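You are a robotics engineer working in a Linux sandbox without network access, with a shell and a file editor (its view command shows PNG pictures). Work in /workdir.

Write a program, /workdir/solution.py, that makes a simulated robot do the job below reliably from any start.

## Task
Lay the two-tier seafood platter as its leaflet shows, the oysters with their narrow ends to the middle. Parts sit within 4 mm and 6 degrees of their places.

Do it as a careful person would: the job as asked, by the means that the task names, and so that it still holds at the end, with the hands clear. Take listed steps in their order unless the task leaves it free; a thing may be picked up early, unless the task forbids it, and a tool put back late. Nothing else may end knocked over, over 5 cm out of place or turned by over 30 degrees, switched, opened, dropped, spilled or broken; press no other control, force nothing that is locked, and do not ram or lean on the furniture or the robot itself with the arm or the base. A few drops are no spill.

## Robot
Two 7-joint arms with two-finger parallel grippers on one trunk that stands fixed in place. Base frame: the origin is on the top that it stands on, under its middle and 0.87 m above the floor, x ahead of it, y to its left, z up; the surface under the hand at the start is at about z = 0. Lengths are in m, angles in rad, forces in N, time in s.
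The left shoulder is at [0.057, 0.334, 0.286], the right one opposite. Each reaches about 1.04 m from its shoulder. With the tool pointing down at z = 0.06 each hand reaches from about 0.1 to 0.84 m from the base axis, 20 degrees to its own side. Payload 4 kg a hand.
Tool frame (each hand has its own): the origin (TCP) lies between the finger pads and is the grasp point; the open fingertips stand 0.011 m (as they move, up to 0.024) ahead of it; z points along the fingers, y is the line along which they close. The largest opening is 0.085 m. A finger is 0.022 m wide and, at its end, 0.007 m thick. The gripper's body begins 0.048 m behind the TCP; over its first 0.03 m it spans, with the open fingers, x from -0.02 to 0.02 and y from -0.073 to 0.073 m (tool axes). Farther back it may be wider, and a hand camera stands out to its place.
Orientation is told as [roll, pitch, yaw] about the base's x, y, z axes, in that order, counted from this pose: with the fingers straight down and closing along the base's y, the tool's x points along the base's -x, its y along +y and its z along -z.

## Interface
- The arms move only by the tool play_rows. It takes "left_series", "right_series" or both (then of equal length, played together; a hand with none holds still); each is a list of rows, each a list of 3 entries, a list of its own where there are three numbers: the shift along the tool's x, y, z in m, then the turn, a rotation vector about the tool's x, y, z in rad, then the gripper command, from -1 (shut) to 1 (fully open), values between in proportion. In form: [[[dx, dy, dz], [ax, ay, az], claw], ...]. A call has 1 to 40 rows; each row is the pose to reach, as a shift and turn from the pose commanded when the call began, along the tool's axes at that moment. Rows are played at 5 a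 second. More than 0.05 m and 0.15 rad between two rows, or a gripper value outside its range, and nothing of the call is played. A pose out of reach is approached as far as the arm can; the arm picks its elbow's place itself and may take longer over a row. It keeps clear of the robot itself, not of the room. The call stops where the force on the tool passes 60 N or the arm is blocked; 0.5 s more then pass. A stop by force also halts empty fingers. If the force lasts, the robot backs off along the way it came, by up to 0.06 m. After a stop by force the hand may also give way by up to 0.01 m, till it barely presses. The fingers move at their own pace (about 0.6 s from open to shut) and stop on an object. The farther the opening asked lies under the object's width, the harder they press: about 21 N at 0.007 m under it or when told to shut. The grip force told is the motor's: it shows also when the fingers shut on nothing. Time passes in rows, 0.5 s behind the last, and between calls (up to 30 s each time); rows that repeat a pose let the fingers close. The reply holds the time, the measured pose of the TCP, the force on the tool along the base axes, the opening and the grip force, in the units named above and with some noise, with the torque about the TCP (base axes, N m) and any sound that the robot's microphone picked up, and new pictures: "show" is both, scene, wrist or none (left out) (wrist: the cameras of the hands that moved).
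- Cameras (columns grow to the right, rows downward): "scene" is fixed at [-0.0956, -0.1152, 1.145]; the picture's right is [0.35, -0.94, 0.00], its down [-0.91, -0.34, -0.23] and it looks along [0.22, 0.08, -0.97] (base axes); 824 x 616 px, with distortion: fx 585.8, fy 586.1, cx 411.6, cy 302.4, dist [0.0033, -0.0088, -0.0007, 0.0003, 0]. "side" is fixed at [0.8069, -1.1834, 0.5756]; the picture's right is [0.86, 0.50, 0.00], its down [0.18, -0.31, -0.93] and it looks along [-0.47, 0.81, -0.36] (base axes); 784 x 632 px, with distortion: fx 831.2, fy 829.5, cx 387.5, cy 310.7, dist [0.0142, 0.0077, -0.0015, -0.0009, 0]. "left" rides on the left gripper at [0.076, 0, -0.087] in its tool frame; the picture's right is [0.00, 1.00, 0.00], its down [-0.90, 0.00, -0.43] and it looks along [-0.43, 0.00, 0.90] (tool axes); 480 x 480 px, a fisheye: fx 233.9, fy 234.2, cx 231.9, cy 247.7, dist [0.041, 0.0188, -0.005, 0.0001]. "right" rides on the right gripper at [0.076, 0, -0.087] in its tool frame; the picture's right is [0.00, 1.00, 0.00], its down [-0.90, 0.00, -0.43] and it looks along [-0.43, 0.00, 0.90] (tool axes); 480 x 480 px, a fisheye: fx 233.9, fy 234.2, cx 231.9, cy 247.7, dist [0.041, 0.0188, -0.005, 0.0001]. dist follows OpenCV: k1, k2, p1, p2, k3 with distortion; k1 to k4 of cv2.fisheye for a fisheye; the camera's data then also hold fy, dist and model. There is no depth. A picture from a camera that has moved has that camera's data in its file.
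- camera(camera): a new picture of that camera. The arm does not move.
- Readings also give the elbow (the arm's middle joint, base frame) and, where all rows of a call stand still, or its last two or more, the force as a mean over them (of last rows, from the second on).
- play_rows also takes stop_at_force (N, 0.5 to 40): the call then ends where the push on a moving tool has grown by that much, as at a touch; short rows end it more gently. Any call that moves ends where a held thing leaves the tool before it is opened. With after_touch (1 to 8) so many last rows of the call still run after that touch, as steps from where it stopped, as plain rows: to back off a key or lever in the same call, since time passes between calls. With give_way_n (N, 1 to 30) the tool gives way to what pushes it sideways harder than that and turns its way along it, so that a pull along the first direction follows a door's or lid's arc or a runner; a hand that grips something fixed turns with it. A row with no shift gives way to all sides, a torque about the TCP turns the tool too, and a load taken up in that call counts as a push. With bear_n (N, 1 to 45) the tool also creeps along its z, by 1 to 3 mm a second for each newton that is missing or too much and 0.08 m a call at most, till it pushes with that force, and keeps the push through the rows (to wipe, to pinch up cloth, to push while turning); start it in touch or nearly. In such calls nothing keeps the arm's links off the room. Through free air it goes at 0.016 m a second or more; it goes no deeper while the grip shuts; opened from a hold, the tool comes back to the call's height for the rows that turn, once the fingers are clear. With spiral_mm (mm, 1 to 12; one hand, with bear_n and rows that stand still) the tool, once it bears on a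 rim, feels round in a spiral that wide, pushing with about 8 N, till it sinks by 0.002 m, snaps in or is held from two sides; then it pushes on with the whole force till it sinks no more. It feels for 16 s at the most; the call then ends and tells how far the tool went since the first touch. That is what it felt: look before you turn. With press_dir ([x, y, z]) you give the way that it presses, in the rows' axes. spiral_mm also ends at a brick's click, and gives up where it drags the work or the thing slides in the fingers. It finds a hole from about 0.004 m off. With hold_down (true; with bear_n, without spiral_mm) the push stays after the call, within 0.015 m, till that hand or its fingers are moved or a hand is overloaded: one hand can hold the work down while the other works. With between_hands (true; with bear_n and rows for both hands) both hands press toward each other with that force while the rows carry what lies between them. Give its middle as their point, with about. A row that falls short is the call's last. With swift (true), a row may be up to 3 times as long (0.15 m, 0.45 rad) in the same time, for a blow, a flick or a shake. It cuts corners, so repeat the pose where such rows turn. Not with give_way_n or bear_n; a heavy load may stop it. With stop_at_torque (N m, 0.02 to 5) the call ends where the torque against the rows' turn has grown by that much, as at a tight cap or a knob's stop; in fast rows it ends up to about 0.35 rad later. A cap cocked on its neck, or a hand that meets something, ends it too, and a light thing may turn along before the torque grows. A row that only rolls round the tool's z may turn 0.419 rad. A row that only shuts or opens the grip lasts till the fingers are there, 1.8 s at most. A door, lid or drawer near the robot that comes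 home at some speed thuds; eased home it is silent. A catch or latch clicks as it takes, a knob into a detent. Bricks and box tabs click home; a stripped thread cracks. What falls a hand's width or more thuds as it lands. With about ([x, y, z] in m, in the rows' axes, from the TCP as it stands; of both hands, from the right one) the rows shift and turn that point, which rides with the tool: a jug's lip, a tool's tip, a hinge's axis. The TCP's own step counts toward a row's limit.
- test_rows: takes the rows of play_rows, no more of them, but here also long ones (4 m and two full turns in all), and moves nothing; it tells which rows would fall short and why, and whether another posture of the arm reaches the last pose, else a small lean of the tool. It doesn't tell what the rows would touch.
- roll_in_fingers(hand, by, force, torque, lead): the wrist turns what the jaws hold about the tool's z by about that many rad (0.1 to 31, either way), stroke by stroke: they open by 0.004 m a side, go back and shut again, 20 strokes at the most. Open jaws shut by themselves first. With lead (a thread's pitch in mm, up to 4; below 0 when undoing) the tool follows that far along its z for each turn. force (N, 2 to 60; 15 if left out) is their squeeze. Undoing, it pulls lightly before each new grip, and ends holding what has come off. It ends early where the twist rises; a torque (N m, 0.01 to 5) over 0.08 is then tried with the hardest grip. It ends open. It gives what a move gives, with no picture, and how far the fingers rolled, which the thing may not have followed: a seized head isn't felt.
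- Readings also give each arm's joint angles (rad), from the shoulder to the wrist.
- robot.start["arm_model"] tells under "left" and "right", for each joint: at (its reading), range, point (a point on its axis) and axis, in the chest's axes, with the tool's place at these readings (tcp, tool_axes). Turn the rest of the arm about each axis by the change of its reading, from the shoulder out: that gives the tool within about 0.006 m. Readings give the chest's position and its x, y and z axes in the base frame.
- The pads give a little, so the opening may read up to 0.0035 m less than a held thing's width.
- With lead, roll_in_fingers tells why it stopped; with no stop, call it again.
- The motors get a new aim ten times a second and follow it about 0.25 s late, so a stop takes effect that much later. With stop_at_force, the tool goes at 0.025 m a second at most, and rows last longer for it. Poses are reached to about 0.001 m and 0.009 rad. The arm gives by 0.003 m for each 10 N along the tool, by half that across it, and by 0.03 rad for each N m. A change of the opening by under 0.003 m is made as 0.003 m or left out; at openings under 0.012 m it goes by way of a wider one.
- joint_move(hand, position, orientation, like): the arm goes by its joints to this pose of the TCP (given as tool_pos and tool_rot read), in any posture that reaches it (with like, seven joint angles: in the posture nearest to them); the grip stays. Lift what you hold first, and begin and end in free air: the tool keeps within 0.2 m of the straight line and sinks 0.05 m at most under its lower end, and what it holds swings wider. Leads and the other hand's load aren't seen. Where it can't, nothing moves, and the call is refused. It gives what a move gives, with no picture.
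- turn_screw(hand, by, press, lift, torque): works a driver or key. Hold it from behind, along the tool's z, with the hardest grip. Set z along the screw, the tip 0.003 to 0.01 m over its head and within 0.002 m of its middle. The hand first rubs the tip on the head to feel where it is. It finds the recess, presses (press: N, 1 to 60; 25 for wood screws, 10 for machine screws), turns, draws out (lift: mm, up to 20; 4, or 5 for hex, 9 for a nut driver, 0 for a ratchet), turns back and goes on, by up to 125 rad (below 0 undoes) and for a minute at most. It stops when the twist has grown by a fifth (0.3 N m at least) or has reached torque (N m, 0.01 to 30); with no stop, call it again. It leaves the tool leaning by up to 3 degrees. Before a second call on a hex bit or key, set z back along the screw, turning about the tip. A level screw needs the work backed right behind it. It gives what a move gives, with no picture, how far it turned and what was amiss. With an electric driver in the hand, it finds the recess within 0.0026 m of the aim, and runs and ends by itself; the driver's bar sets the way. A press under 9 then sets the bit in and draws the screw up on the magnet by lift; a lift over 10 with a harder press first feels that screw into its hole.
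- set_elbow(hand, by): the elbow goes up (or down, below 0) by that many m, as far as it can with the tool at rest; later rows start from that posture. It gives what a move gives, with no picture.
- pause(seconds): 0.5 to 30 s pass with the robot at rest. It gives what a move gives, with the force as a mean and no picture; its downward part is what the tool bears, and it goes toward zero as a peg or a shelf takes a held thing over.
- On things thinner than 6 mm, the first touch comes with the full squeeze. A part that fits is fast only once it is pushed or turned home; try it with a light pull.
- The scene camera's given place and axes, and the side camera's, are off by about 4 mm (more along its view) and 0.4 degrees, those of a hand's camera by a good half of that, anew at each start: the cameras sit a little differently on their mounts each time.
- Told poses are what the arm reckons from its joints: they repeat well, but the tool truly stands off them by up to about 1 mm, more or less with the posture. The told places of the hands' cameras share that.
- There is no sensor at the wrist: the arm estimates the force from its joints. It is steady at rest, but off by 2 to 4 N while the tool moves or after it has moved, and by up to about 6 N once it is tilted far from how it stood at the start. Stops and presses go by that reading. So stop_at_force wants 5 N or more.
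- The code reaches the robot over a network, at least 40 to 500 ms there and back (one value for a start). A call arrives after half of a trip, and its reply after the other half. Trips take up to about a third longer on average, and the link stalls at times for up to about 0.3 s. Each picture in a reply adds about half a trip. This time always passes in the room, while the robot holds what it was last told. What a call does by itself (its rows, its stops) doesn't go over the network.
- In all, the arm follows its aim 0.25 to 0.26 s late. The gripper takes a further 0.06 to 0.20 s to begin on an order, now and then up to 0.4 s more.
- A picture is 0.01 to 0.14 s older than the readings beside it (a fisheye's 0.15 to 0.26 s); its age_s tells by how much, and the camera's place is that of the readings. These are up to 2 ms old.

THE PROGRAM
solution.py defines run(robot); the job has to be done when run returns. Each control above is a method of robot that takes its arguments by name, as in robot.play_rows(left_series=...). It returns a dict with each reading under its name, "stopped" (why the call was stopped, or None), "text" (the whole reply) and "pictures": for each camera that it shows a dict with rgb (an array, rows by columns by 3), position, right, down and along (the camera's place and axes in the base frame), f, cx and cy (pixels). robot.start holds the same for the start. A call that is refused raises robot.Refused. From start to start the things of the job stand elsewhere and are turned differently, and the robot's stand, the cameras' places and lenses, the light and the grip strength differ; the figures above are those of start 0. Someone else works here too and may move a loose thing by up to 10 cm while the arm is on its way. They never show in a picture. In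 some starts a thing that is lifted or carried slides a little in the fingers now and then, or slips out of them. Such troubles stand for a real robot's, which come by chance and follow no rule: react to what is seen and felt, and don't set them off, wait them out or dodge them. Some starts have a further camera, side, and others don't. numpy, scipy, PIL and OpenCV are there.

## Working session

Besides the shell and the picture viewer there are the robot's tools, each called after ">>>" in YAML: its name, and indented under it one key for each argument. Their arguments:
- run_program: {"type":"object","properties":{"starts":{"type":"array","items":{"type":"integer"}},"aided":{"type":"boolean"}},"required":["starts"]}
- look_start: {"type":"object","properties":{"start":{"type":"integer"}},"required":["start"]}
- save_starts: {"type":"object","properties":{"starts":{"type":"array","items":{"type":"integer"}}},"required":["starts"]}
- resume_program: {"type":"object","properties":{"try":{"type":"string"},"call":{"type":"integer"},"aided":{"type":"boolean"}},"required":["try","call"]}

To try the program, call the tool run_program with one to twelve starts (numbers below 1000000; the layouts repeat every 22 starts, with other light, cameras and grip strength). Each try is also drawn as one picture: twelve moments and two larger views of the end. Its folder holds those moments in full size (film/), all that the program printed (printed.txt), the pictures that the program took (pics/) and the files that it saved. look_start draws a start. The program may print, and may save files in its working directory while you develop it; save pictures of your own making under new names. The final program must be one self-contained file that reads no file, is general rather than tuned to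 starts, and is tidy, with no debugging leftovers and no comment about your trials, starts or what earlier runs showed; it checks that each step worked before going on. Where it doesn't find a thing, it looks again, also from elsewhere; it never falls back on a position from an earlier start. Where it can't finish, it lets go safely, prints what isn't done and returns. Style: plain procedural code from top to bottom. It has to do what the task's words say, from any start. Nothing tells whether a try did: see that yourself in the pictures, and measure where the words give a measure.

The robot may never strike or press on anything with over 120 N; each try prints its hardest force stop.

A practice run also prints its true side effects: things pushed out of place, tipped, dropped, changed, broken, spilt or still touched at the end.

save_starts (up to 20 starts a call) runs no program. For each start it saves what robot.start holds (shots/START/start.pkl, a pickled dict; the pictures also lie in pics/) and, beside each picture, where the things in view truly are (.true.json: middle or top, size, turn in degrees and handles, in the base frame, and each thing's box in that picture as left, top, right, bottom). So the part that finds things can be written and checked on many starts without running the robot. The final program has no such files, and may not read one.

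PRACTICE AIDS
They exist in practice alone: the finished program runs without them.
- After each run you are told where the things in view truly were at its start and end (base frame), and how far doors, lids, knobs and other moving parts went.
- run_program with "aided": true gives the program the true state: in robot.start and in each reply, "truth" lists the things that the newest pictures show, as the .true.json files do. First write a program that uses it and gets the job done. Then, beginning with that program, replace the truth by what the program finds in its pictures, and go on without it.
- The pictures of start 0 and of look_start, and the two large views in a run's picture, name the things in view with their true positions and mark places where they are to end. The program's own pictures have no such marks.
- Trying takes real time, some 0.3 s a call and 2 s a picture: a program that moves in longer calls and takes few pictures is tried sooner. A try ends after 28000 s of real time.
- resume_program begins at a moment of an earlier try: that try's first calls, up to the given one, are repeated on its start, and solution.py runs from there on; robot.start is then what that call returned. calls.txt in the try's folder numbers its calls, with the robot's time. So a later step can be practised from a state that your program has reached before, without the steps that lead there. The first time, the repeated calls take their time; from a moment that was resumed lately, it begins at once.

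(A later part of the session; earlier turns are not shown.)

```bash
cd /workdir; cat src/b_fit.py
```

```text
def agreement(view, kind, poses, count=None, tumbled=False):
    """How well a picture shows a thing at each of the poses."""
    eyes = transform(np.linalg.inv(poses), view.pose[None, :3, 3])
    total = np.zeros(len(poses))
    for feature, weight, line in (tumbled_marks if tumbled and kind in SKINS else marks)(kind, eyes)[:count]:
        pixels = project(view, transform(poses, line))
        values = sample(view.features[feature], (pixels[:, 1:] + pixels[:, :-1]) / 2)
        if values.ndim == 3:
            normal = np.diff(pixels, axis=1).view(np.complex64)[..., 0] * -1j
            normal = (normal / (abs(normal) + 1e-6)) ** (2 if feature == "edge" else 1)
            values = values[..., 0] * normal.real + values[..., 1] * normal.imag
        total += (weight * values).mean(1)
    return total


def fit(views, kind, pose, limits, pivot=None, draws=600, tumbled=False):
    """The pose near the given one that agrees best with the views, and its score.

    The limits bound the shift along, and the turn about, the three axes of the
    pivot frame. The search is a differential evolution.
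    """
    pivot = make_pose(pose[:3, 3]) if pivot is None else pivot

    def poses_of(shares):
        return pivot @ make_pose(*np.hsplit(shares * limits, 2)) @ np.linalg.inv(pivot) @ pose

    def scores_of(shares):
        poses = poses_of(shares)
        scores = [agreement(view, kind, poses, tumbled=tumbled) for view in views]
        return np.mean(scores, 0) - 0.015 * (shares ** 2).sum(1)

    random = np.random.default_rng(0)
    swarm = random.uniform(-1, 1, (draws, 6)) * np.sign(limits) * random.choice([0.2, 0.5, 1, 1], (draws, 1))
    scores = scores_of(swarm)
    keep = np.argsort(-scores)[:60]
    swarm, scores = swarm[keep], scores[keep]
    for _ in range(8 * np.count_nonzero(limits)):
        leaders = swarm[random.choice(np.argsort(-scores)[:12], 60)]
        trials = swarm + 0.6 * (leaders - swarm + random.permutation(swarm) - random.permutation(swarm))
        trials = np.clip(trials, -1, 1)
        gains = scores_of(trials)
        better = gains > scores
        swarm[better], scores[better] = trials[better], gains[better]
    return poses_of(swarm)[np.argmax(scores)], scores.max()


def best_of(fits):
    return max(fits, key=lambda entry: entry[1], default=(None, 0))


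def flat_limits(kind, shift, turn=np.pi):
    """Bounds for the fit of a thing that stands upright at a known height."""
    folds = KINDS[kind].folds if kind in KINDS else 2
    return [shift, shift, 0, 0, 0, 0 if folds == ROUND else min(turn, 1.1 * np.pi / folds)]


def candidates(view, kind, grid):
    """The spots of a grid where a thing of this kind is most likely to stand."""
    rough = np.array([agreement(view, kind, make_pose(row), 2) for row in grid], np.float32)
    peaks = (rough == cv2.dilate(rough, np.ones((13, 13)))) & (rough > (0.1 if kind == "oyster" else 0.2))
    return make_pose(grid[peaks])[np.argsort(-rough[peaks])[:10 if kind == "oyster" else 4]]
```

```bash
cd /workdir; cat src/c_plan.py
```

```text
# -------------------------------------------------------------- kinematics

WRIST_BACK = 0.309
HAND_BALLS = np.array([
    [0, 0, 0, 0.025], [0, 0.03, -0.005, 0.018], [0, -0.03, -0.005, 0.018],
    [0, 0.048, -0.06, 0.028], [0, -0.048, -0.06, 0.028], [0.076, 0, -0.095, 0.025],
    [0.04, 0, -0.16, 0.042], [0, 0, -0.11, 0.042], [0, 0, -0.17, 0.046],
    [0, 0, -0.24, 0.046], [0, 0, -WRIST_BACK, 0.055]])
MAST = [([0, 0, 0], [0, 0, 0.06], 0.05), ([-0.08, 0, 0.105], [0.062, 0, 0.105], 0.028),
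        ([0, 0, 0.11], [-0.2, 0, 0.9], 0.025), ([-0.15, -0.06, 0.85], [-0.15, 0.06, 0.85], 0.08)]


def read_arm(start, hand):
    model = start["arm_model"][hand]
    chest = make_pose(start["chest position"])
    chest[:3, :3] = np.array(start["chest axes"]).T
    tool = make_pose(model["tcp"], Rotation.from_matrix(np.array(model["tool_axes"]).T).as_rotvec())
    axes = np.array(model["axis"]) @ chest[:3, :3].T
    points = transform(chest, np.array(model["point"]))
    return SimpleNamespace(at=np.array(model["at"]), limits=np.array(model["range"]),
                           axes=axes / np.linalg.norm(axes, axis=1, keepdims=True), points=points,
                           tool=chest @ tool, shoulder=np.r_[points[0, :2], points[1, 2]])


def forward(arm, joints):
    """Tool poses, joint places and joint axes for rows of joint angles."""
    moved = np.tile(np.eye(4), (len(joints), 1, 1))
    step = moved.copy()
    points, axes = [], []
    for point, axis, angle in zip(arm.points, arm.axes, (joints - arm.at).T):
        points.append(moved[:, :3, :3] @ point + moved[:, :3, 3])
        axes.append(moved[:, :3, :3] @ axis)
        step[:, :3, :3] = Rotation.from_rotvec(angle[:, None] * axis).as_matrix()
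        step[:, :3, 3] = point - step[:, :3, :3] @ point
        moved = moved @ step
    return moved @ arm.tool, np.stack(points, 1), np.stack(axes, 1)


def follow(arm, joints, poses, rounds=3):
    """Reach the poses with the least joint motion; also tell what error is left."""
    for _ in range(rounds):
        tool, points, axes = forward(arm, joints)
        turn = Rotation.from_matrix(poses[:, :3, :3] @ tool[:, :3, :3].transpose(0, 2, 1))
        error = np.c_[poses[:, :3, 3] - tool[:, :3, 3], 0.3 * turn.as_rotvec()]
        slopes = np.concatenate([np.cross(axes, tool[:, None, :3, 3] - points), 0.3 * axes], 2)
        normal = slopes.transpose(0, 2, 1) @ slopes + 1e-5 * np.eye(6)
        change = (slopes @ np.linalg.solve(normal, error[..., None]))[..., 0]
        joints = joints + change / np.maximum(1, np.abs(change).max(1, keepdims=True) / 0.6)
    return joints, np.linalg.norm(error, axis=1)


def wrist_of(stances):
    return stances[..., :3] - WRIST_BACK * stance_pose(stances)[..., :3, 2]


def postures(arm, stances, swing):
    """Elbow-up joint angles for the stances, with the elbow swung aside by about swing."""
    bearing = bearing_of(wrist_of(stances) - arm.shoulder)
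    signs = np.sign(forward(arm, np.zeros((1, 7)))[2][0].sum(1))
    joints = np.tile([0, 0.7, 0, 1.8, 0, 0.7, 0.0], (len(stances), 1))
    joints[:, 0], joints[:, 2] = bearing + swing, -1.2 * swing
    tool = forward(arm, joints * signs)[0]
    joints[:, 6] = np.arctan2(-tool[:, 0, 1], tool[:, 1, 1]) - stances[:, 3]
    joints, error = follow(arm, joints * signs, stance_pose(stances), 10)
    return wrap(joints), error


def joint_room(arm, joints):
    room = np.minimum(joints - arm.limits[:, 0], arm.limits[:, 1] - joints)
    return (room * [1, 1, 1, 3, 1, 1, 1]).min(1)


# --------------------------------------------------------------- clearance

def other(hand):
    return "left" if hand == "right" else "right"


def joints_now(job, hand):
    return np.array(job.now[hand + "_joint angles"])


def ball_room(job, hand, centres, radii):
    """Free room between balls on an arm and the robot's body or the edge of the work area."""
    tool, points, _ = forward(job.arms[other(hand)], joints_now(job, other(hand))[None])
    shoulder, elbow, wrist = points[0, [1, 3, 5]]
    rods = MAST + [(arm.shoulder * [1, 1, 0], arm.shoulder, 0.048) for arm in job.arms.values()]
    rods += [(shoulder, elbow, 0.08), (elbow, wrist, 0.08), (wrist, tool[0, :3, 3], 0.11)]
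    room = np.full(centres.shape[:-1], np.inf)
    for a, b, radius in rods:
        along = np.subtract(b, a)
        share = np.clip((centres - a) @ along / (along @ along), 0, 1)
        room = np.minimum(room, np.linalg.norm(centres - a - share[..., None] * along, axis=-1) - radius)
    x, y, z = np.moveaxis(centres, -1, 0)
    spots = np.array([job.middle] + [part.pose[:3, 3] for part in job.parts])
    wall = max(job.middle[1] + 0.56, spots[:, 1].max() + 0.09) - y
    clutter = np.maximum(y - min(job.middle[1] - 0.62, spots[:, 1].min() - 0.1), z - 0.33)
    aside = abs(y - job.middle[1])
    leaflet = np.max([0.87 * (job.middle[0] + 0.175 - x) + 0.5 * z, z - 0.3, aside - 0.29,
                      radii + 0.1 * (aside - radii - 0.14)], 0)
    return (np.min([room, wall, clutter, leaflet], 0) - radii).min(-1)


def arm_room(job, hand, joints):
    tool, points, _ = forward(job.arms[hand], joints)
    links = [points[:, 2], points[:, 3], (points[:, 3] + points[:, 4]) / 2, points[:, 4]]
    centres = np.concatenate([transform(tool, HAND_BALLS[:, :3]), np.stack(links, 1)], 1)
    return ball_room(job, hand, centres, np.r_[HAND_BALLS[:, 3], 0.045, 0.06, 0.05, 0.045])


def body_points(kind):
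    """Points on the surface of a part, in its own frame."""
    size = KINDS[kind]
    if kind == "stand":
        legs = [polar(LEG_CIRCLE, LEG_ANGLES, z) for z in np.arange(0, 0.09, 0.012)]
        return np.vstack(legs + [circle(size.radius, size.height, 32)])
    if kind == "dish":
        return np.vstack([circle(size.radius, size.height, 64), circle(size.radius, 0.012, 32),
                          circle(0.055, 0.005, 24), circle(0.025, 0, 12)])
    rim = shell_line(0.039, 0.023, 1, depth=0)[:-1:2] if kind == "oyster" else circle(size.radius, 1, 20)
    return np.vstack([rim * [share, share, z] for share, z in PROFILES[kind]] + [circle(0.009, size.height, 5)])


def top_of(part):
    return part.pose[:3] @ [0, 0, KINDS[part.kind].height, 1]


def middle_of(part):
    return (part.pose[:3, 3] + top_of(part)) / 2


def on_platter(job, spots):
    return np.linalg.norm(spots[..., :2] - job.platter[:2, 3], axis=-1) < PLATTER_RADIUS


def obstacles(job, without=None):
    """Points on the platter and the parts; the space under tall parts counts as filled."""
    platter = [circle(PLATTER_RADIUS, PLATTER_RIM_Z, 120), SOCKETS]
    parts = [transform(part.pose, body_points(part.kind)) for part in job.parts if part is not without]
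    points = np.vstack([transform(job.platter, np.vstack(platter))] + parts)
    high = points[points[:, 2] > 0.095][::2]
    return np.vstack([points] + [at_height(high, z) for z in np.arange(0.04, 0.11, 0.02)])


def safe_height(job):
    return max(0.2, obstacles(job)[:, 2].max() + 0.09)


def tip_reach(opening):
    """How far the fingertips stand ahead of the TCP at this opening."""
    return 0.024 - 0.013 * (max(opening - 0.01, 0) / 0.075) ** 2.2


def hand_room(job, stances, opening, points):
    """Free room between the hand at each stance and the points, the ice or the counter."""
    half, tip = opening / 2, tip_reach(opening)
    boxes = np.array([
        [[-0.011, half - 0.008, tip - 0.04], [0.011, half + 0.007, tip]],
        [[-0.011, half - 0.008, tip - 0.04], [0.011, half + 0.013, tip - 0.02]],
        [[-0.019, -1, -0.048], [0.019, min(half + 0.04, 0.075), tip - 0.039]],
        [[-0.02, -1, -0.1], [0.02, 0.075, -0.048]],
        [[-0.04, -1, -0.3], [0.04, 0.045, -0.078]],
        [[0.04, -1, -0.12], [0.097, 0.018, -0.074]],
        [[0, -1, -0.18], [0.075, 0.047, -0.14]]])
    poses = stance_pose(stances)
    local = transform(np.linalg.inv(poses), points).astype(np.float32)
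    local[..., 1] = np.abs(local[..., 1])
    room = np.full(len(stances), 0.1)
    floor = np.where(on_platter(job, stances), 0.02, 0.003)
    for low, high in boxes.astype(np.float32):
        gap = np.linalg.norm(local - np.clip(local, low, high), axis=-1)
        corners = np.array([[x, y, high[2]] for x in (low[0], high[0]) for y in (-high[1], high[1])])
        above = (transform(poses, corners)[..., 2].min(1) - floor) * (4 if high[2] > 0 else 1)
        room = np.min([room, gap.min(1, initial=0.1), above], 0)
    return room


# ---------------------------------------------------------------- planning

def squeeze_cost(room, least, plenty):
    """Nothing where there is plenty of room, rising as it shrinks, endless under the least."""
    return np.where(room < least, np.inf, np.clip((plenty - room) / (plenty - least), 0, 1) ** 2)


def stance_cost(job, hand, stances, opening, points):
    reach = np.linalg.norm(wrist_of(stances) - job.arms[hand].shoulder, axis=1)
    balls = transform(stance_pose(stances), HAND_BALLS[:, :3])
    cost = squeeze_cost(reach, 0.252, 0.28) + squeeze_cost(-reach, -0.71, -0.66)
    pitch, roll = stances[:, 4:].T
    cost += np.where((abs(pitch) < 1.1) & (abs(roll) < 0.7), np.maximum(pitch, -2 * pitch) + 6 * abs(roll), np.inf)
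    cost += 2 * squeeze_cost(ball_room(job, hand, balls, HAND_BALLS[:, 3]), 0.005, 0.045)
    able = np.isfinite(cost)
    if able.any():
        near = points[KDTree(stances[able, :2]).query(points[:, :2])[0] < 0.13 + 1.3 * points[:, 2]]
        cost[able] += 2 * squeeze_cost(hand_room(job, stances[able], opening, near), 0.001, 0.018)
    return cost


def posture_cost(job, hand, joints, error):
    cost = squeeze_cost(joint_room(job.arms[hand], joints), 0.08, 0.35)
    cost += squeeze_cost(arm_room(job, hand, joints), 0.003, 0.04)
    return np.where(error < 0.01, cost, np.inf)


def proper_hold(kind, goals):
    """How a part is held to lay it: tool poses in its own frame, for each of its turns that look the same."""
    size = KINDS[kind]
    if kind == "stand":
        spots = [(LEG_CIRCLE, at, at + side) for at in (33.75, 56.25) for side in (-90, 90)]
    elif kind == "dish":
        spots = [(size.radius - 0.002, 0, side) for side in (-90, 90)]
    elif kind == "oyster":
        spots = [(0.006, 0, yaw) for yaw in (0, 180)]
    else:
        spots = [(0, 0, yaw) for yaw in np.arange(0, 360 / size.folds, 18)]
    grips = []
    for pitch in np.radians([0, 8, -8, 15, -15, 21, -21, 27, -27, 33, -33, 39, -39, 45, -45, 51]):
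        edge = 0.012 * np.sin(pitch) if kind in ("oyster", "dish", "urchin") else 0
        depth = (size.grip_z - size.tip_z - (0.011 - abs(edge)) * abs(np.sin(pitch))) / np.cos(pitch)
        from_pad = make_pose([edge, 0, depth - tip_reach(size.width)])
        for radius, bearing, yaw in spots:
            pad = np.r_[polar(radius, np.radians(bearing), size.grip_z), np.radians(yaw), pitch, 0]
            grips.append(stance_pose(pad) @ from_pad)
    return SimpleNamespace(grips=turns_round(size.folds)[:, None] @ grips, goals=np.array(goals), cost=0,
                           width=size.width, squeezes=[size.squeeze])


def righted_poses(part, axis, spots):
    """A part's poses on the spots when it is turned about a level axis, wholly or partly towards upright."""
    needed = np.arctan2(np.cross(part.pose[:3, 2], UP) @ axis, part.pose[2, 2])
    poses = []
    for angle in np.unique(np.minimum(abs(needed), np.radians([0, 30, 60, 90, 105]))):
        turned = make_pose(turn=np.copysign(angle, needed) * axis) @ shifted(part.pose, -middle_of(part))
        turned[2, 3] -= transform(turned, body_points(part.kind))[:, 2].min()
        poses += [shifted(turns_round(8) @ turned, spot) for spot in spots]
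    return np.vstack(poses)


def makeshift_holds(job, part, spots):
    """Holds with level jaws that take a solid part, however it lies, to one of the spots."""
    body = transform(part.pose, body_points(part.kind))
    lowest = max(body[:, 2].min() + 0.004, RIDGE_Z + 0.002 if on_platter(job, middle_of(part)) else 0.004)
    holds = []
    for yaw in bearing_of(part.pose[:, 0 if part.kind == "oyster" else 2]) + np.radians(np.arange(0, 180, 15)):
        axis = polar(1, yaw + np.pi / 2, 0)
        left, right = [body[along > along.max() - 0.001].mean(0) for along in (body @ axis, -body @ axis)]
        skew = np.linalg.norm(np.cross(unit(left - right), axis))
        if skew > 0.45:
            continue
        touch, width, goals = (left + right) / 2, np.ptp(body @ axis), righted_poses(part, axis, spots)
        for dip, cost in ((0.012, 0), (0.005, 2.5)):
            grips = []
            for pitch in np.radians(np.arange(-45, 61, 15)):
                edge = 0.011 * np.clip(np.tan(pitch), -1, 1)
                tip = at_height(touch, max(touch[2] - dip, lowest + (0.011 - abs(edge)) * abs(np.sin(pitch))))
                tips = stance_pose([[*tip, side, pitch, 0] for side in (yaw, yaw + np.pi)])
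                grips.extend(np.linalg.inv(part.pose) @ tips @ make_pose([edge, 0, -tip_reach(width)]))
            holds.append(SimpleNamespace(grips=np.array([grips]), goals=goals, cost=cost + 8 * skew + (width > 0.07),
                                         width=width, squeezes=width - np.arange(0.004, 0.02, 0.003)))
    return holds


def carry_way(arm, starts, ends):
    """Stances from start to end that lead the wrist in a bow round the shoulder."""
    share = np.linspace(0, 1, 11)[:, None]
    way = starts + share[..., None] * (ends - starts)
    first, last = [(wrist_of(s) - arm.shoulder) @ [1, 1j, 0] for s in (starts, ends)]
    radius = abs(first + share * (last - first))
    radius += np.maximum(0.38 - radius, 0) * np.sin(np.pi * share)
    bearing = np.angle(first) + share * (np.angle(last) - np.angle(first))
    way[..., :2] += (polar(radius, bearing, 0) + arm.shoulder - wrist_of(way))[..., :2]
    return way


def pairings(job, part, hold, hand):
    """The picks and places that a hold allows a hand, with their goals and a first cost, best first."""
    picks = as_stance(np.vstack(part.pose @ hold.grips))
    places = as_stance(np.vstack([np.vstack(goal @ hold.grips) for goal in hold.goals]))
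    points = obstacles(job, part)
    pick_cost = stance_cost(job, hand, picks, min(hold.width + 0.008, WIDE_OPEN), points)
    place_cost = 5 * np.repeat([max(tilt_of(goal) - 0.2, 0.0) for goal in hold.goals], len(picks))
    place_cost += 0.3 * (1 - np.cos(places[:, 3] - bearing_of(places[:, :3] - job.platter[:3, 3])))
    if np.isfinite(pick_cost).any():
        place_cost += stance_cost(job, hand, places, min(hold.width + 0.01, WIDE_OPEN), points)
    same_grip = np.subtract.outer(np.arange(len(picks)), np.arange(len(places))) % hold.grips.shape[1] == 0
    i, j = np.tile(np.nonzero(same_grip), 2)
    turn = wrap(places[j, 3] - picks[i, 3])
    turn[len(turn) // 2:] -= np.copysign(2 * np.pi, turn[len(turn) // 2:])
    cost = pick_cost[i] + place_cost[j] + 0.1 * np.abs(turn) ** 1.5 + hold.cost + 1.5 * (hand != KINDS[part.kind].hand)
    best = np.argsort(cost)[:min(np.isfinite(cost).sum(), 900)]
    return [SimpleNamespace(hand=hand, hold=hold, cost=cost[n], goal=hold.goals[j[n] // len(picks)], pick=picks[i[n]],
                            place=np.r_[places[j[n], :3], picks[i[n], 3] + turn[n], places[j[n], 4:]]) for n in best]


def with_postures(job, hand, plans):
    """Those of the plans that the arm can follow, each with the posture to begin in."""
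    arm, high = job.arms[hand], safe_height(job)
    swing = np.tile([0, 0.6, -0.6], len(plans))
    starts, ends = np.repeat([[plan.pick, plan.place] for plan in plans], 3, 0).transpose(1, 0, 2)
    level = np.maximum(starts[:, 2], ends[:, 2]) + 0.05
    joints, error = postures(arm, starts, swing)
    above, above_error = follow(arm, joints, stance_pose(at_height(starts, high)), 6)
    cost = np.maximum(posture_cost(job, hand, joints, error), posture_cost(job, hand, above, above_error))
    for stances in [*carry_way(arm, at_height(starts, level), at_height(ends, level)), ends, at_height(ends, high)]:
        joints, error = follow(arm, joints, stance_pose(stances), 4)
        cost = np.maximum(cost, posture_cost(job, hand, joints, error))
    cost += 0.2 * np.abs(swing)
    return [SimpleNamespace(**{**vars(plans[n // 3]), "cost": plans[n // 3].cost + cost[n], "joints": above[n]})
            for n in np.flatnonzero(np.isfinite(cost))]


def plan_move(job, part, holds, hands):
    """Ways of carrying a part to a goal of one of the holds, best first."""
    plans = []
    for hand in hands:
        drafts = sorted((plan for hold in holds for plan in pairings(job, part, hold, hand)), key=lambda plan: plan.cost)
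        for begin in range(0, min(len(drafts), 1800), 60):
            if plans and plans[0].cost < drafts[begin].cost + 0.7:
                break
            plans = sorted(plans + with_postures(job, hand, drafts[begin:begin + 60]), key=lambda plan: plan.cost)
    return plans


def goal_pose(job, place):
    kind, bearing, distance = place
    yaw = {"oyster": np.radians(bearing), "urchin": -np.pi / 2}.get(kind, 0)
    return job.platter @ make_pose(polar(distance, np.radians(bearing), KINDS[kind].laid_z), yaw * UP)


def twist_between(old, new):
    change = old[:3, :3].T @ new[:3, :3]
    return np.arctan2(change[1, 0] - change[0, 1], change[0, 0] + change[1, 1])


def turn_between(kind, old, new):
    """The least turn about its own axis that makes a part at one pose look as at the other."""
    folds = KINDS[kind].folds
    return 0 if folds == ROUND else wrap(twist_between(old, new), 2 * np.pi / folds)


def carried_along(stance, kind, old, new):
    """The stance that has the same hold on a part at a new pose as this one has at the old."""
    new = new @ make_pose(turn=(turn_between(kind, old, new) - twist_between(old, new)) * UP)
    moved = as_stance(new @ np.linalg.inv(old) @ stance_pose(stance))
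    moved[3] = stance[3] + wrap(moved[3] - stance[3])
    return moved


def backed_off(pose, distance):
    """A tool pose raised as straight up as its jaws allow."""
    way = UP - pose[2, 1] * pose[:3, 1]
    return shifted(pose, distance * way / np.linalg.norm(way))


def roomy_spots(job, part, crowded):
    """Free spots on the counter near a part, at which it leaves room to take hold of the crowded one."""
    size, middle = KINDS[part.kind], part.pose[:2, 3]
    spots = on_floor(job, part.kind, spot_grid(middle - 0.3, middle + 0.3, 0.01)).reshape(-1, 3)
    gap = KDTree(obstacles(job, part)[:, :2]).query(spots[:, :2])[0] - size.radius
    free = (gap > 0.012) & ~on_platter(job, spots) & (ball_room(job, size.hand, spots[:, None], size.radius) > 0.05)
    free &= (spots[:, 0] > 0.18) & (spots[:, 0] < job.middle[0] + 0.15) & (abs(spots[:, 1] - job.middle[1]) < 0.46)
    way, away = [np.linalg.norm(spots[:, :2] - pose[:2, 3], axis=1) for pose in (part.pose, crowded.pose)]
    merit = np.minimum(gap, 0.04) - 0.1 * way + 0.4 * np.minimum(away, 0.2) * (part is not crowded)
    spots, chosen = spots[free][np.argsort(-merit[free])], []
    while len(spots) and len(chosen) < 3:
        chosen.append(spots[0])
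        spots = spots[np.linalg.norm(spots - spots[0], axis=1) > 0.07]
    return chosen


def carry_poses(job, part, plan):
    """Tool poses from above the pick to above the place, just clear of what stands below."""
    way = carry_way(job.arms[plan.hand], plan.pick[None], plan.place[None])[:, 0]
    points = obstacles(job, part)
    if np.all(np.abs(plan.place - plan.pick) < [0.012, 0.012, 0.012, 0.25, 0.25, 0.25]):
        points = points[points[:, 2] < part.pose[2, 3] + 0.022]
    span = 0.07 + 2 * KINDS[part.kind].radius + 0.1 * np.abs(np.tan(way[:, 4:5]))
    near = np.linalg.norm(points[:, :2] - way[:, None, :2], axis=2) < span
    floor = np.where(near, points[:, 2], 0.02).max(1) + 0.015
    carried = stance_pose(way) @ np.linalg.inv(stance_pose(plan.pick)) @ part.pose
    lowest = transform(carried, body_points(part.kind))[..., 2].min(1)
    return stance_pose(at_height(way, way[:, 2] + floor - lowest))


def view_stances(target, distance, yaws, pitches):
    """Stances from which a hand's camera sees the target above the fingers."""
    stances = np.array([[*target, yaw, pitch, 0] for yaw in yaws for pitch in pitches])
    sight = np.array([0.076, 0, -0.087]) + distance * np.array([-0.34, 0, 0.94])
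    stances[:, :3] -= stance_pose(stances)[:, :3, :3] @ sight
    return stances


def park_stance(job, hand):
    side = 0.38 if hand == "left" else -0.38
    return np.array([0.42, job.platter[1, 3] + side, 0.3, np.sign(side), 0, 0])
```

```bash
cd /workdir; cat src/d_move.py src/e_look.py
```

```text
# ------------------------------------------------------------------ motion

def tool_now(job, hand):
    return stance_pose(np.r_[job.now[hand + "_tool_pos"] - job.drift[hand], job.now[hand + "_tool_rot"][::-1]])


def difference(a, b):
    """The shift and the turn, in a's axes, that lead from pose a to pose b."""
    change = np.linalg.inv(a) @ b
    return change[:3, 3], Rotation.from_matrix(change[:3, :3]).as_rotvec()


def as_rows(job, hand, origin, poses):
    claw = float(np.clip(2 * job.opening[hand] / WIDE_OPEN - 1, -1, 1))
    return [[*(entry.tolist() for entry in difference(origin, pose)), claw] for pose in poses]


def eased(way, step):
    """Poses a row apart along the way, with a soft start and a soft end."""
    legs = [difference(a, b) for a, b in zip(way, way[1:])]
    ends = np.cumsum([0] + [max(np.linalg.norm(shift) / step, np.linalg.norm(turn) / 0.13, 1e-6)
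                            for shift, turn in legs])
    count = int(np.ceil(ends[-1])) + 3
    speed = np.minimum(np.minimum(np.arange(count) + 1, count - np.arange(count)) / 4, 1)
    poses = []
    for at in np.interp(np.cumsum(speed) / speed.sum() * ends[-1], ends, np.arange(len(ends))):
        leg = min(int(at), len(legs) - 1)
        poses.append(way[leg] @ make_pose(*(np.array(legs[leg]) * (at - leg))))
    return poses


def glide(job, hand, way, step=0.03, **options):
    """Move the tool through the poses and let it settle; return why it stopped early, if it did."""
    origin = tool_now(job, hand)
    poses = eased([origin, *way], step) + [way[-1]] * 2
    for begin in range(0, len(poses), 40):
        rows = as_rows(job, hand, origin, poses[begin:begin + 40])
        job.now = job.robot.play_rows(**{hand + "_series": rows}, **options)
        if job.now["stopped"]:
            break
        origin = poses[begin + len(rows) - 1]
    return job.now["stopped"]


def arrive(job, hand, way, step=0.03, **options):
    for poses in (way, way[-1:]):
        stopped = glide(job, hand, poses, step, **options)
        shift, turn = map(np.linalg.norm, difference(tool_now(job, hand), way[-1]))
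        if stopped or shift > 0.02:
            break
        if shift < 0.002 and turn < 0.025:
            return
    raise Trouble(stopped or f"the {hand} hand fell short")


def in_reach(job, hand, way):
    rows = as_rows(job, hand, tool_now(job, hand), way)
    return "would fall short" not in job.robot.test_rows(**{hand + "_series": rows})["text"]


def set_fingers(job, hand, opening):
    job.opening[hand] = min(opening, WIDE_OPEN)
    job.now = job.robot.play_rows(**{hand + "_series": as_rows(job, hand, np.eye(4), [np.eye(4)] * 3)})


def rise(job, hand):
    tool = tool_now(job, hand)
    if tool[2, 3] < safe_height(job) - 0.005:
        glide(job, hand, [shifted(tool, (safe_height(job) - tool[2, 3]) * UP)])


def route_room(job, hand, route):
    joints = np.vstack([np.linspace(a, b, 16) for a, b in zip(route, route[1:])])
    heights = forward(job.arms[hand], joints)[0][:, 2, 3]
    return min(arm_room(job, hand, joints).min(), heights.min() - safe_height(job) + 0.06)


def swing_to(job, hand, joints):
    """Take the empty hand to a posture, high above the things on the counter."""
    rise(job, hand)
    arm, now = job.arms[hand], joints_now(job, hand)
    home = postures(arm, park_stance(job, hand)[None], 0)[0][0]
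    stops = [[], [np.r_[home[:6], (now[6] + joints[6]) / 2]],
             [np.r_[home[:6], now[6]], np.r_[home[:6], joints[6]]]]
    route = max(stops, key=lambda via: min(route_room(job, hand, [now, *via, joints]), 0.01))
    for posture in route + [joints]:
        stance = as_stance(forward(arm, posture[None])[0][0]).tolist()
        try:
            job.now = job.robot.joint_move(hand=hand, position=stance[:3], orientation=stance[3:][::-1],
                                           like=posture.tolist())
        except job.robot.Refused as refusal:
            raise Trouble(str(refusal))
        if job.now["stopped"]:
            raise Trouble(job.now["stopped"])


def swing_to_any(job, hand, stances):
    """Go to whichever of the stances is easiest to take up."""
    swing = np.tile([0, 0.6, -0.6], len(stances))
    joints, error = postures(job.arms[hand], np.repeat(stances, 3, 0), swing)
    cost = posture_cost(job, hand, joints, error) + 0.2 * np.abs(swing)
    cost += 0.05 * np.abs(joints - joints_now(job, hand)).max(1)
    if not np.isfinite(cost).any():
        raise Trouble(f"the {hand} arm has no posture for that place")
    swing_to(job, hand, joints[np.argmin(cost)])
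    return stances[np.argmin(cost) // 3]


def park(job, hand):
    stance = park_stance(job, hand)
    if np.linalg.norm(tool_now(job, hand)[:3, 3] - stance[:3]) > 0.02:
        swing_to_any(job, hand, stance + np.outer([0, -0.4, 0.4], [0, 0, 0, 1, 0, 0]))


# ----------------------------------------------------------------- looking

# Scores of agreement that count as a find anywhere, and where a part is expected.
SURE, FAIR = 0.56, 0.42
PLATTER_SURE = 0.68


def view_of(job, camera, picture):
    if camera not in HANDS:
        return make_view(picture, camera_pose(picture))
    tool = tool_now(job, camera)
    return make_view(picture, tool @ job.mount[camera], tool, job.now[camera + "_opening"])


def take_picture(job, camera):
    return view_of(job, camera, job.robot.camera(camera=camera)["pictures"][camera])


def slant(view, pose):
    """How far aside of a camera a pose is, for each metre below it."""
    return apart(pose, view.pose) / max(view.pose[2, 3] - pose[2, 3], 0.01)


def look(job, hand):
    """A hand's view. The platter in it corrects the arm's reckoning; the dish, which has play, does so by half."""
    job.drift[hand] = np.zeros(3)
    view = take_picture(job, hand)
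    kind, landmark = ("dish", goal_pose(job, ("dish", 0, 0))) if laid(job, "dish") else ("platter", job.platter)
    seen, score = fit([view], kind, landmark, [0.005, 0.005, 0, 0, 0, 0])
    view.anchored = score > FAIR and slant(view, landmark) < 2
    if view.anchored:
        job.drift[hand] = (seen - landmark)[:3, 3] * (0.5 if kind == "dish" else 1)
        view.pose, view.tool = shifted(view.pose, -job.drift[hand]), tool_now(job, hand)
    return view


def look_down(job, hand, x, y, yaws, pitches=(0.15, 0.3, 0.5)):
    """A hand's view of a spot on the counter from high above."""
    park(job, other(hand))
    stance = swing_to_any(job, hand, view_stances([x, y, 0.03], 0.32, yaws, pitches))
    job.opening[hand] = WIDE_OPEN
    arrive(job, hand, [stance_pose(stance)])
    return look(job, hand)


def views_round(job, pose):
    """Views of a pose from one side after another, as far as a hand gets there."""
    hand = "left" if pose[1, 3] > job.platter[1, 3] / 2 else "right"
    job.rounds += 1
    for bearing in job.rounds * 0.7 + np.radians([0, 120, 240, 180, 60, 300]):
        eye = shifted(pose, polar(0.13, bearing, 0))
        if laid(job, "dish") and pose[2, 3] < 0.08 and apart(eye, job.platter) < 0.12:
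            continue
        try:
            yield look_down(job, hand, *eye[:2, 3], wrap(bearing + np.linspace(-1.4, 1.4, 8)), (0.25, 0.35, 0.5))
        except Trouble:
            continue


def lookouts(job):
    """Spots spread over the counter, a little different each time, with the hand that gets there."""
    x, y = job.platter[:2, 3]
    posts = [("right", 0.17, -0.15), ("right", 0.2, -0.47), ("right", 0.47, y - 0.33), ("right", x, y - 0.15),
             ("left", 0.17, 0.12), ("left", 0.42, y + 0.33), ("left", 0.2, y + 0.4), ("left", x, y + 0.15)]
    job.rounds += 1
    return [(hand, make_pose([x, y, 0] + polar(0.04, 2 * job.rounds, 0))) for hand, x, y in posts]


def views_of_counter(job):
    """Views of the counter from ever more places."""
    for hand in HANDS:
        park(job, hand)
    yield take_picture(job, "scene")
    for hand in HANDS:
        yield look(job, hand)
    for hand, post in lookouts(job):
        try:
            yield look_down(job, hand, *post[:2, 3], np.arange(-3, 3, 0.4))
        except Trouble:
            continue


def spot_grid(low, high, step):
    return np.stack(np.meshgrid(np.arange(low[0], high[0], step), np.arange(low[1], high[1], step), 0), -1)[:, :, 0]


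# ------------------------------------------------------ finding the platter

def spot_platter(views):
    """The pose at which the platter shows best in any of the views, and its score."""
    grid = spot_grid((0.15, -0.45), (0.65, 0.45), 0.005)
    found = [fit([view], "platter", spot, flat_limits("platter", 0.02), draws=4000)
             for view in views for spot in candidates(view, "platter", grid)]
    return best_of(found)


def find_platter(job, views):
    pose, score = spot_platter(views)
    if score > PLATTER_SURE:
        job.platter = make_pose(pose[:3, 3], wrap(yaw_of(pose), np.pi) * UP)
    return score > PLATTER_SURE


def sight_sockets(job, hand):
    """The pixels of the platter's sockets, from two sides and from two heights."""
    middle = job.platter[:3, 3] + SOCKET_Z * UP
    bearing = bearing_of(middle - job.arms[hand].shoulder)
    sightings = []
    for yaw in (bearing - np.pi / 2, bearing + np.pi / 2):
        far = swing_to_any(job, hand, view_stances(middle, 0.28, yaw + np.array([0, 0.2, -0.2]), [0.25]))
        for stance in (far, view_stances(middle, 0.16, [far[3]], [far[4]])[0]):
            arrive(job, hand, [stance_pose(stance)])
            view = take_picture(job, hand)
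            find_platter(job, [view])
            for socket in SOCKETS:
                pose, score = fit([view], "socket", job.platter @ make_pose(socket), [0.003, 0.003, 0, 0, 0, 0])
                if score > 0.5:
                    sightings.append((view, socket, project(view, pose[:3, 3])))
    return sightings


def calibrate(job, hand):
    """Find just where the platter stands and how a hand's camera sits on its mount."""
    park(job, other(hand))
    job.drift[hand] = np.zeros(3)
    sightings = sight_sockets(job, hand)
    spreads = np.repeat([0.05, 0, 0.2, 0.002, 0.003], [2, 1, 1, 3, 3])

    def unpack(shares):
        shift, yaw, mount_shift, mount_turn = np.split(shares * spreads, [3, 4, 7])
        return job.platter @ make_pose(shift, yaw * UP), job.mount[hand] @ make_pose(mount_shift, mount_turn)

    def misses(shares):
        platter, mount = unpack(shares)
        errors = []
        for view, socket, pixel in sightings:
            view.pose = view.tool @ mount
            errors.extend(project(view, transform(platter, socket)[0]) - pixel)
        return np.r_[errors, 0.4 * shares]

    shares = np.zeros(len(spreads))
    for _ in range(4):
        slopes = np.array([misses(shares + step) - misses(shares) for step in 0.05 * np.eye(len(shares))]) / 0.05
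        shares -= np.linalg.lstsq(slopes.T, misses(shares), rcond=None)[0]
    if len(sightings) < 11 or misses(shares).std() > 0.9:
        raise Trouble("the views of the sockets do not agree")
    job.platter, job.mount[hand] = unpack(shares)
    return job.platter


def measure_platter(job):
    views = [view_of(job, camera, picture) for camera, picture in job.now["pictures"].items()]
    found = find_platter(job, views)
    job.middle = job.platter[:3, 3]
    for _ in range(4):
        try:
            if found or any(find_platter(job, [view]) for view in views_of_counter(job)):
                mean = (calibrate(job, "left") + calibrate(job, "right")) / 2
                job.platter = make_pose(mean[:3, 3], yaw_of(mean) * UP)
                return
        except Trouble as trouble:
            print(f"Looking for the platter again: {trouble}")
        found = False
    raise Trouble("the platter was not found")


# -------------------------------------------------------- finding the parts

def laid(job, kind):
    return any(part.kind == kind and part.place for part in job.parts)


def is_astray(part):
    """Whether a part lies loose on the platter, on another part or askew."""
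    return not part.place and (part.pose[2, 3] > 0.009 or tilt_of(part.pose) > 0.2)


def missing(job, kind):
    return sum(place[0] == kind for step in LEAFLET for place in step) - sum(part.kind == kind for part in job.parts)


def all_found(job):
    return not any(missing(job, kind) for kind in KINDS)


def on_floor(job, kind, spots):
    """The spots at the height at which an upright part would stand there."""
    distance = np.linalg.norm(spots[..., :2] - job.platter[:2, 3], axis=-1)
    raised = kind == "urchin" and laid(job, "dish") or kind == "dish" and laid(job, "stand")
    floors = [KINDS[kind].laid_z if raised else HOLLOW_Z, HOLLOW_Z]
    return at_height(spots, np.select([distance < 0.065, distance < 0.16], floors, KINDS[kind].start_z))


def locate(view, kind, pose, shift, turn):
    """A resting part's pose and score, at the height and tilt of the given pose."""
    draws, tumbled = 16000 if kind == "oyster" and turn > 1 else 2400, is_tumbled(pose)
    pose, score = fit([view], kind, pose, flat_limits(kind, shift, turn), draws=draws, tumbled=tumbled)
    if score < 0.3:
        return pose, score
    return fit([view], kind, pose, flat_limits(kind, 0.003, min(turn, 0.15)), tumbled=tumbled)


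def locate_leaning(views, part):
    """A leaning part's pose and score, at any depth along the first view's line of sight."""
    sight = Rotation.align_vectors([views[0].pose[:3, 3] - top_of(part)], [UP])[0].as_rotvec()
    pose = part.pose
    for limits, draws in (([0.006, 0.006, 0.04, 0.7, 0.7, 0.3], 4000 * len(views)),
                          ([0.003, 0.003, 0.006, 0.25, 0.25, 0.15], 600)):
        pose, score = fit(views, part.kind, pose, limits, make_pose(top_of(Part(part.kind, pose)), sight), draws)
    return pose, score


def turn_play(job, part):
    """How far a part may have turned unseen; the sockets hold the stand, and a tumbled part hides its turn."""
    return 0.01 if is_tumbled(part.pose) or part.kind == "stand" and apart(part.pose, job.platter) < 0.005 else 0.3


def search(job, view, kind, low, high, leaning):
    """What looks like a part of this kind within the bounds, as (score, part)."""
    found = []
    grid = on_floor(job, kind, spot_grid(low, high, 0.003 if kind in SEATED else 0.005))
    for spot in candidates(view, kind, grid):
        if slant(view, spot) < 1.5 and (kind in job.handled or apart(spot, job.platter) > PLATTER_RADIUS):
            pose, score = locate(view, kind, spot, 0.016 if kind == "oyster" else 0.007, np.pi)
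            found.append((score, Part(kind, pose)))
            if leaning and 0.25 < score < 0.8:
                pose, score = locate_leaning([view], Part(kind, pose))
                found.append((score - 0.12, Part(kind, pose)))
    return found


def in_line(view, a, b):
    """Whether two parts are at the same spot of a picture; the stand is seen through."""
    sight, other_sight = top_of(a) - view.pose[:3, 3], top_of(b) - view.pose[:3, 3]
    solid = a.kind == b.kind or "stand" not in (a.kind, b.kind) and (a.kind, b.kind) != ("urchin", "dish")
    return solid and np.linalg.norm(np.cross(sight, other_sight)) < 0.018 * np.linalg.norm(sight)


def notice(job, view, target=None):
    """Bring the loose parts up to date with a view, or only those round a target; return those seen."""
    low, high = np.array([[-0.05, -0.56], [0.7, 0.58]]) + [0, job.platter[1, 3]]
    found, seen = [], []
    for part in filter(is_astray, job.parts):
        pose, score = locate(view, part.kind, part.pose, 0.012, turn_play(job, part))
        if score > FAIR - 0.05:
            part.pose = pose
            seen.append(part)
    if target:
        low, high = np.maximum(low, target.pose[:2, 3] - 0.16), np.minimum(high, target.pose[:2, 3] + 0.16)
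        pose, score = locate(view, target.kind, target.pose, 0.012, turn_play(job, target))
        found.append((score + SURE - FAIR, Part(target.kind, pose)))
    for kind in KINDS:
        if missing(job, kind) or any(part.kind == kind and not part.place for part in job.parts):
            found += search(job, view, kind, low, high, kind in job.handled and missing(job, kind))
    for score, sighting in sorted(found, key=lambda entry: -entry[0]):
        if score < SURE or any(in_line(view, sighting, part) for part in job.parts if part.place or part in seen):
            continue
        unseen = [part for part in job.parts if part.kind == sighting.kind and not part.place and part not in seen]
        part = min(unseen, key=lambda known: apart(known.pose, sighting.pose), default=None)
        if part and apart(part.pose, sighting.pose) < (0.025 if missing(job, part.kind) else 0.13):
            part.doubtful |= apart(part.pose, sighting.pose) > 0.015 or abs(part.pose - sighting.pose)[2, 3] > 0.005
            part.pose = sighting.pose
            seen.append(part)
        elif missing(job, sighting.kind):
            sighting.doubtful = sighting.kind in job.handled
            job.parts.append(sighting)
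            seen.append(sighting)
    return seen


def survey(job, views):
    """Go through three views or more, until every part is found; tell whether that came about."""
    for count, view in enumerate(views, 1):
        notice(job, view)
        if count >= 3 and all_found(job):
            return True
    return False


def best_sighting(job, view, part):
    """Where a view most likely shows the top of a part that may have moved, and the score of that."""
    kind, middle = part.kind, part.pose[:2, 3]
    pose, score = locate(view, kind, part.pose, 0.008, turn_play(job, part))
    found = [] if is_tumbled(pose) else [(pose, score + 0.1)]
    for score, sighting in search(job, view, kind, middle - 0.14, middle + 0.14, True):
        if not any(in_line(view, sighting, known) for known in job.parts if known is not part):
            found.append((sighting.pose, score - 0.4 * apart(sighting.pose, part.pose)))
    return best_of(found)


def locate_by_top(job, part, sightings):
    """The pose that fits several sightings of a part's top; upright, unless they clearly say otherwise."""
    kind, play, (poses, views) = part.kind, turn_play(job, part), zip(*sightings)
    leaning, gain = best_of(locate_leaning(views[n:] + views[:n], Part(kind, pose)) for n, pose in enumerate(poses))
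    spot = on_floor(job, kind, top_of(Part(kind, leaning)))
    turn = yaw_of(part.pose if kind == "stand" and play < 0.1 else leaning) * UP
    upright, score = best_of(fit(views, kind, make_pose(at_height(spot, z), turn), flat_limits(kind, 0.004, play))
                             for z in ([spot[2]] if spot[2] > BOARD_Z else [0, BOARD_Z]))
    return (leaning, gain) if gain > score + 0.08 else (upright, score)


def locate_tumbled(job, part, views):
    """The pose and score of a solid part that lies any way up, not far from where it was."""
    kind, middle = part.kind, part.pose[:2, 3]
    to_middle = make_pose(KINDS[kind].height / 2 * UP)
    to_foot = np.linalg.inv(to_middle)
    others = KDTree([middle_of(known) for known in job.parts if known is not part])

    def refine(centred, shift, turns, draws):
        pose, score = fit(views, kind, centred @ to_foot, [shift] * 3 + turns, centred, draws, tumbled=True)
        return pose @ to_middle, score * (others.query((pose @ to_middle)[:3, 3])[0] > 0.022)

    spots = on_floor(job, kind, spot_grid(middle - 0.18, middle + 0.18, 0.005)).reshape(-1, 3) + 0.018 * UP
    spots = spots[others.query(spots)[0] > 0.03]
    lies = [make_pose(turn=[np.pi, 0, 0]), *turns_round(8)[:4] @ make_pose(turn=[np.pi / 2, 0, 0])]
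    poses = [shifted(lie, spots) for lie in lies]
    rough = [sum(agreement(view, kind, group @ to_foot, 3, tumbled=True) for view in views) for group in poses]
    poses, found = np.vstack(poses)[np.argsort(-np.ravel(rough))], []
    for _ in range(5):
        found.append(refine(poses[0], 0.015, [3, 3, 3], 6000))
        poses = poses[np.linalg.norm((poses - poses[0])[:, :3, 3], axis=1) > 0.03]
    pose = best_of(found)[0]
    if kind == "oyster":
        pose = best_of(refine(pose @ end @ make_pose(turn=[roll, 0, 0]), 0.007, [0.5, 0.4, 0.4], 2000)
                       for end in turns_round(2) for roll in np.arange(8) * np.pi / 4)[0]
    else:
        pose = refine(pose, 0.004, [3, 3, 3], 8000)[0]
    pose, score = refine(pose, 0.003, [0.4, 0.4, 0.6], 1500)
    return pose @ to_foot, score


def examine(job, part):
    """Find from several sides how a part lies that may have moved or tumbled; tell whether it was found."""
    views, sightings = [], []
    for view in views_round(job, part.pose):
        views.append(view)
        pose, score = best_sighting(job, view, part)
        if score > FAIR + 0.05:
            sightings.append((pose, view))
        if len(sightings) == 3:
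            break
    pose, score = locate_by_top(job, part, sightings) if len(sightings) > 1 else (None, 0)
    if part.kind in SKINS and len(views) > 1 and (score < SURE or is_tumbled(pose)):
        other_pose, other_score = locate_tumbled(job, part, views[:4])
        if other_score > max(score + 0.07, FAIR + 0.04):
            pose, score = other_pose, other_score
    if score > FAIR:
        part.pose, part.doubtful = pose, False
    return score > FAIR


def misplacement(job, part, place):
    """How far a part is from its place, as a share of what the task allows."""
    goal = goal_pose(job, place)
    turn = 0 if part.kind == "stand" else turn_between(part.kind, part.pose, goal)
    return max(apart(part.pose, goal) / 0.004, abs(part.pose[2, 3] - goal[2, 3]) / 0.004,
               abs(turn) / np.radians(6), tilt_of(part.pose) / np.radians(6))


def shows_in_place(job, view, part):
    pose, score = locate(view, part.kind, goal_pose(job, part.place), 0.01, 0.25)
    return score > SURE and misplacement(job, Part(part.kind, pose), part.place) < 0.65


def check_platter(job, view):
    """Make sure that the platter stands where it did; if not, follow it and begin afresh."""
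    before = job.platter
    pose, score = spot_platter([view])
    if score < PLATTER_SURE or apart(pose, before) < 0.002 and abs(wrap(twist_between(before, pose), np.pi)) < 0.017:
        return
    find_platter(job, [view])
    for part in job.parts:
        if part.place:
            part.pose = job.platter @ np.linalg.inv(before) @ part.pose
        elif apart(part.pose, before) < PLATTER_RADIUS:
            part.doubtful = True
    raise Trouble("the platter has been moved")


def inspect(job):
    """Look at the platter from all sides; a part that is not in its place counts as loose again."""
    unseen = [part for part in job.parts if part.place and part.kind != "stand"]
    for hand, bearing in (("right", -1.1), ("left", 2.1), ("left", 0.9), ("right", -2.2)):
        eye = shifted(job.platter, polar(0.17 if laid(job, "dish") else 0.12, bearing, 0))
        view = look_down(job, hand, *eye[:2, 3], bearing + np.linspace(-0.8, 0.8, 7), [0.35])
        check_platter(job, view)
        unseen = [part for part in unseen if not shows_in_place(job, view, part)]
        if not unseen:
            return
    for part in unseen:
        if not examine(job, part):
            job.parts.remove(part)
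        elif misplacement(job, part, part.place) > 0.75:
            part.place = None
```

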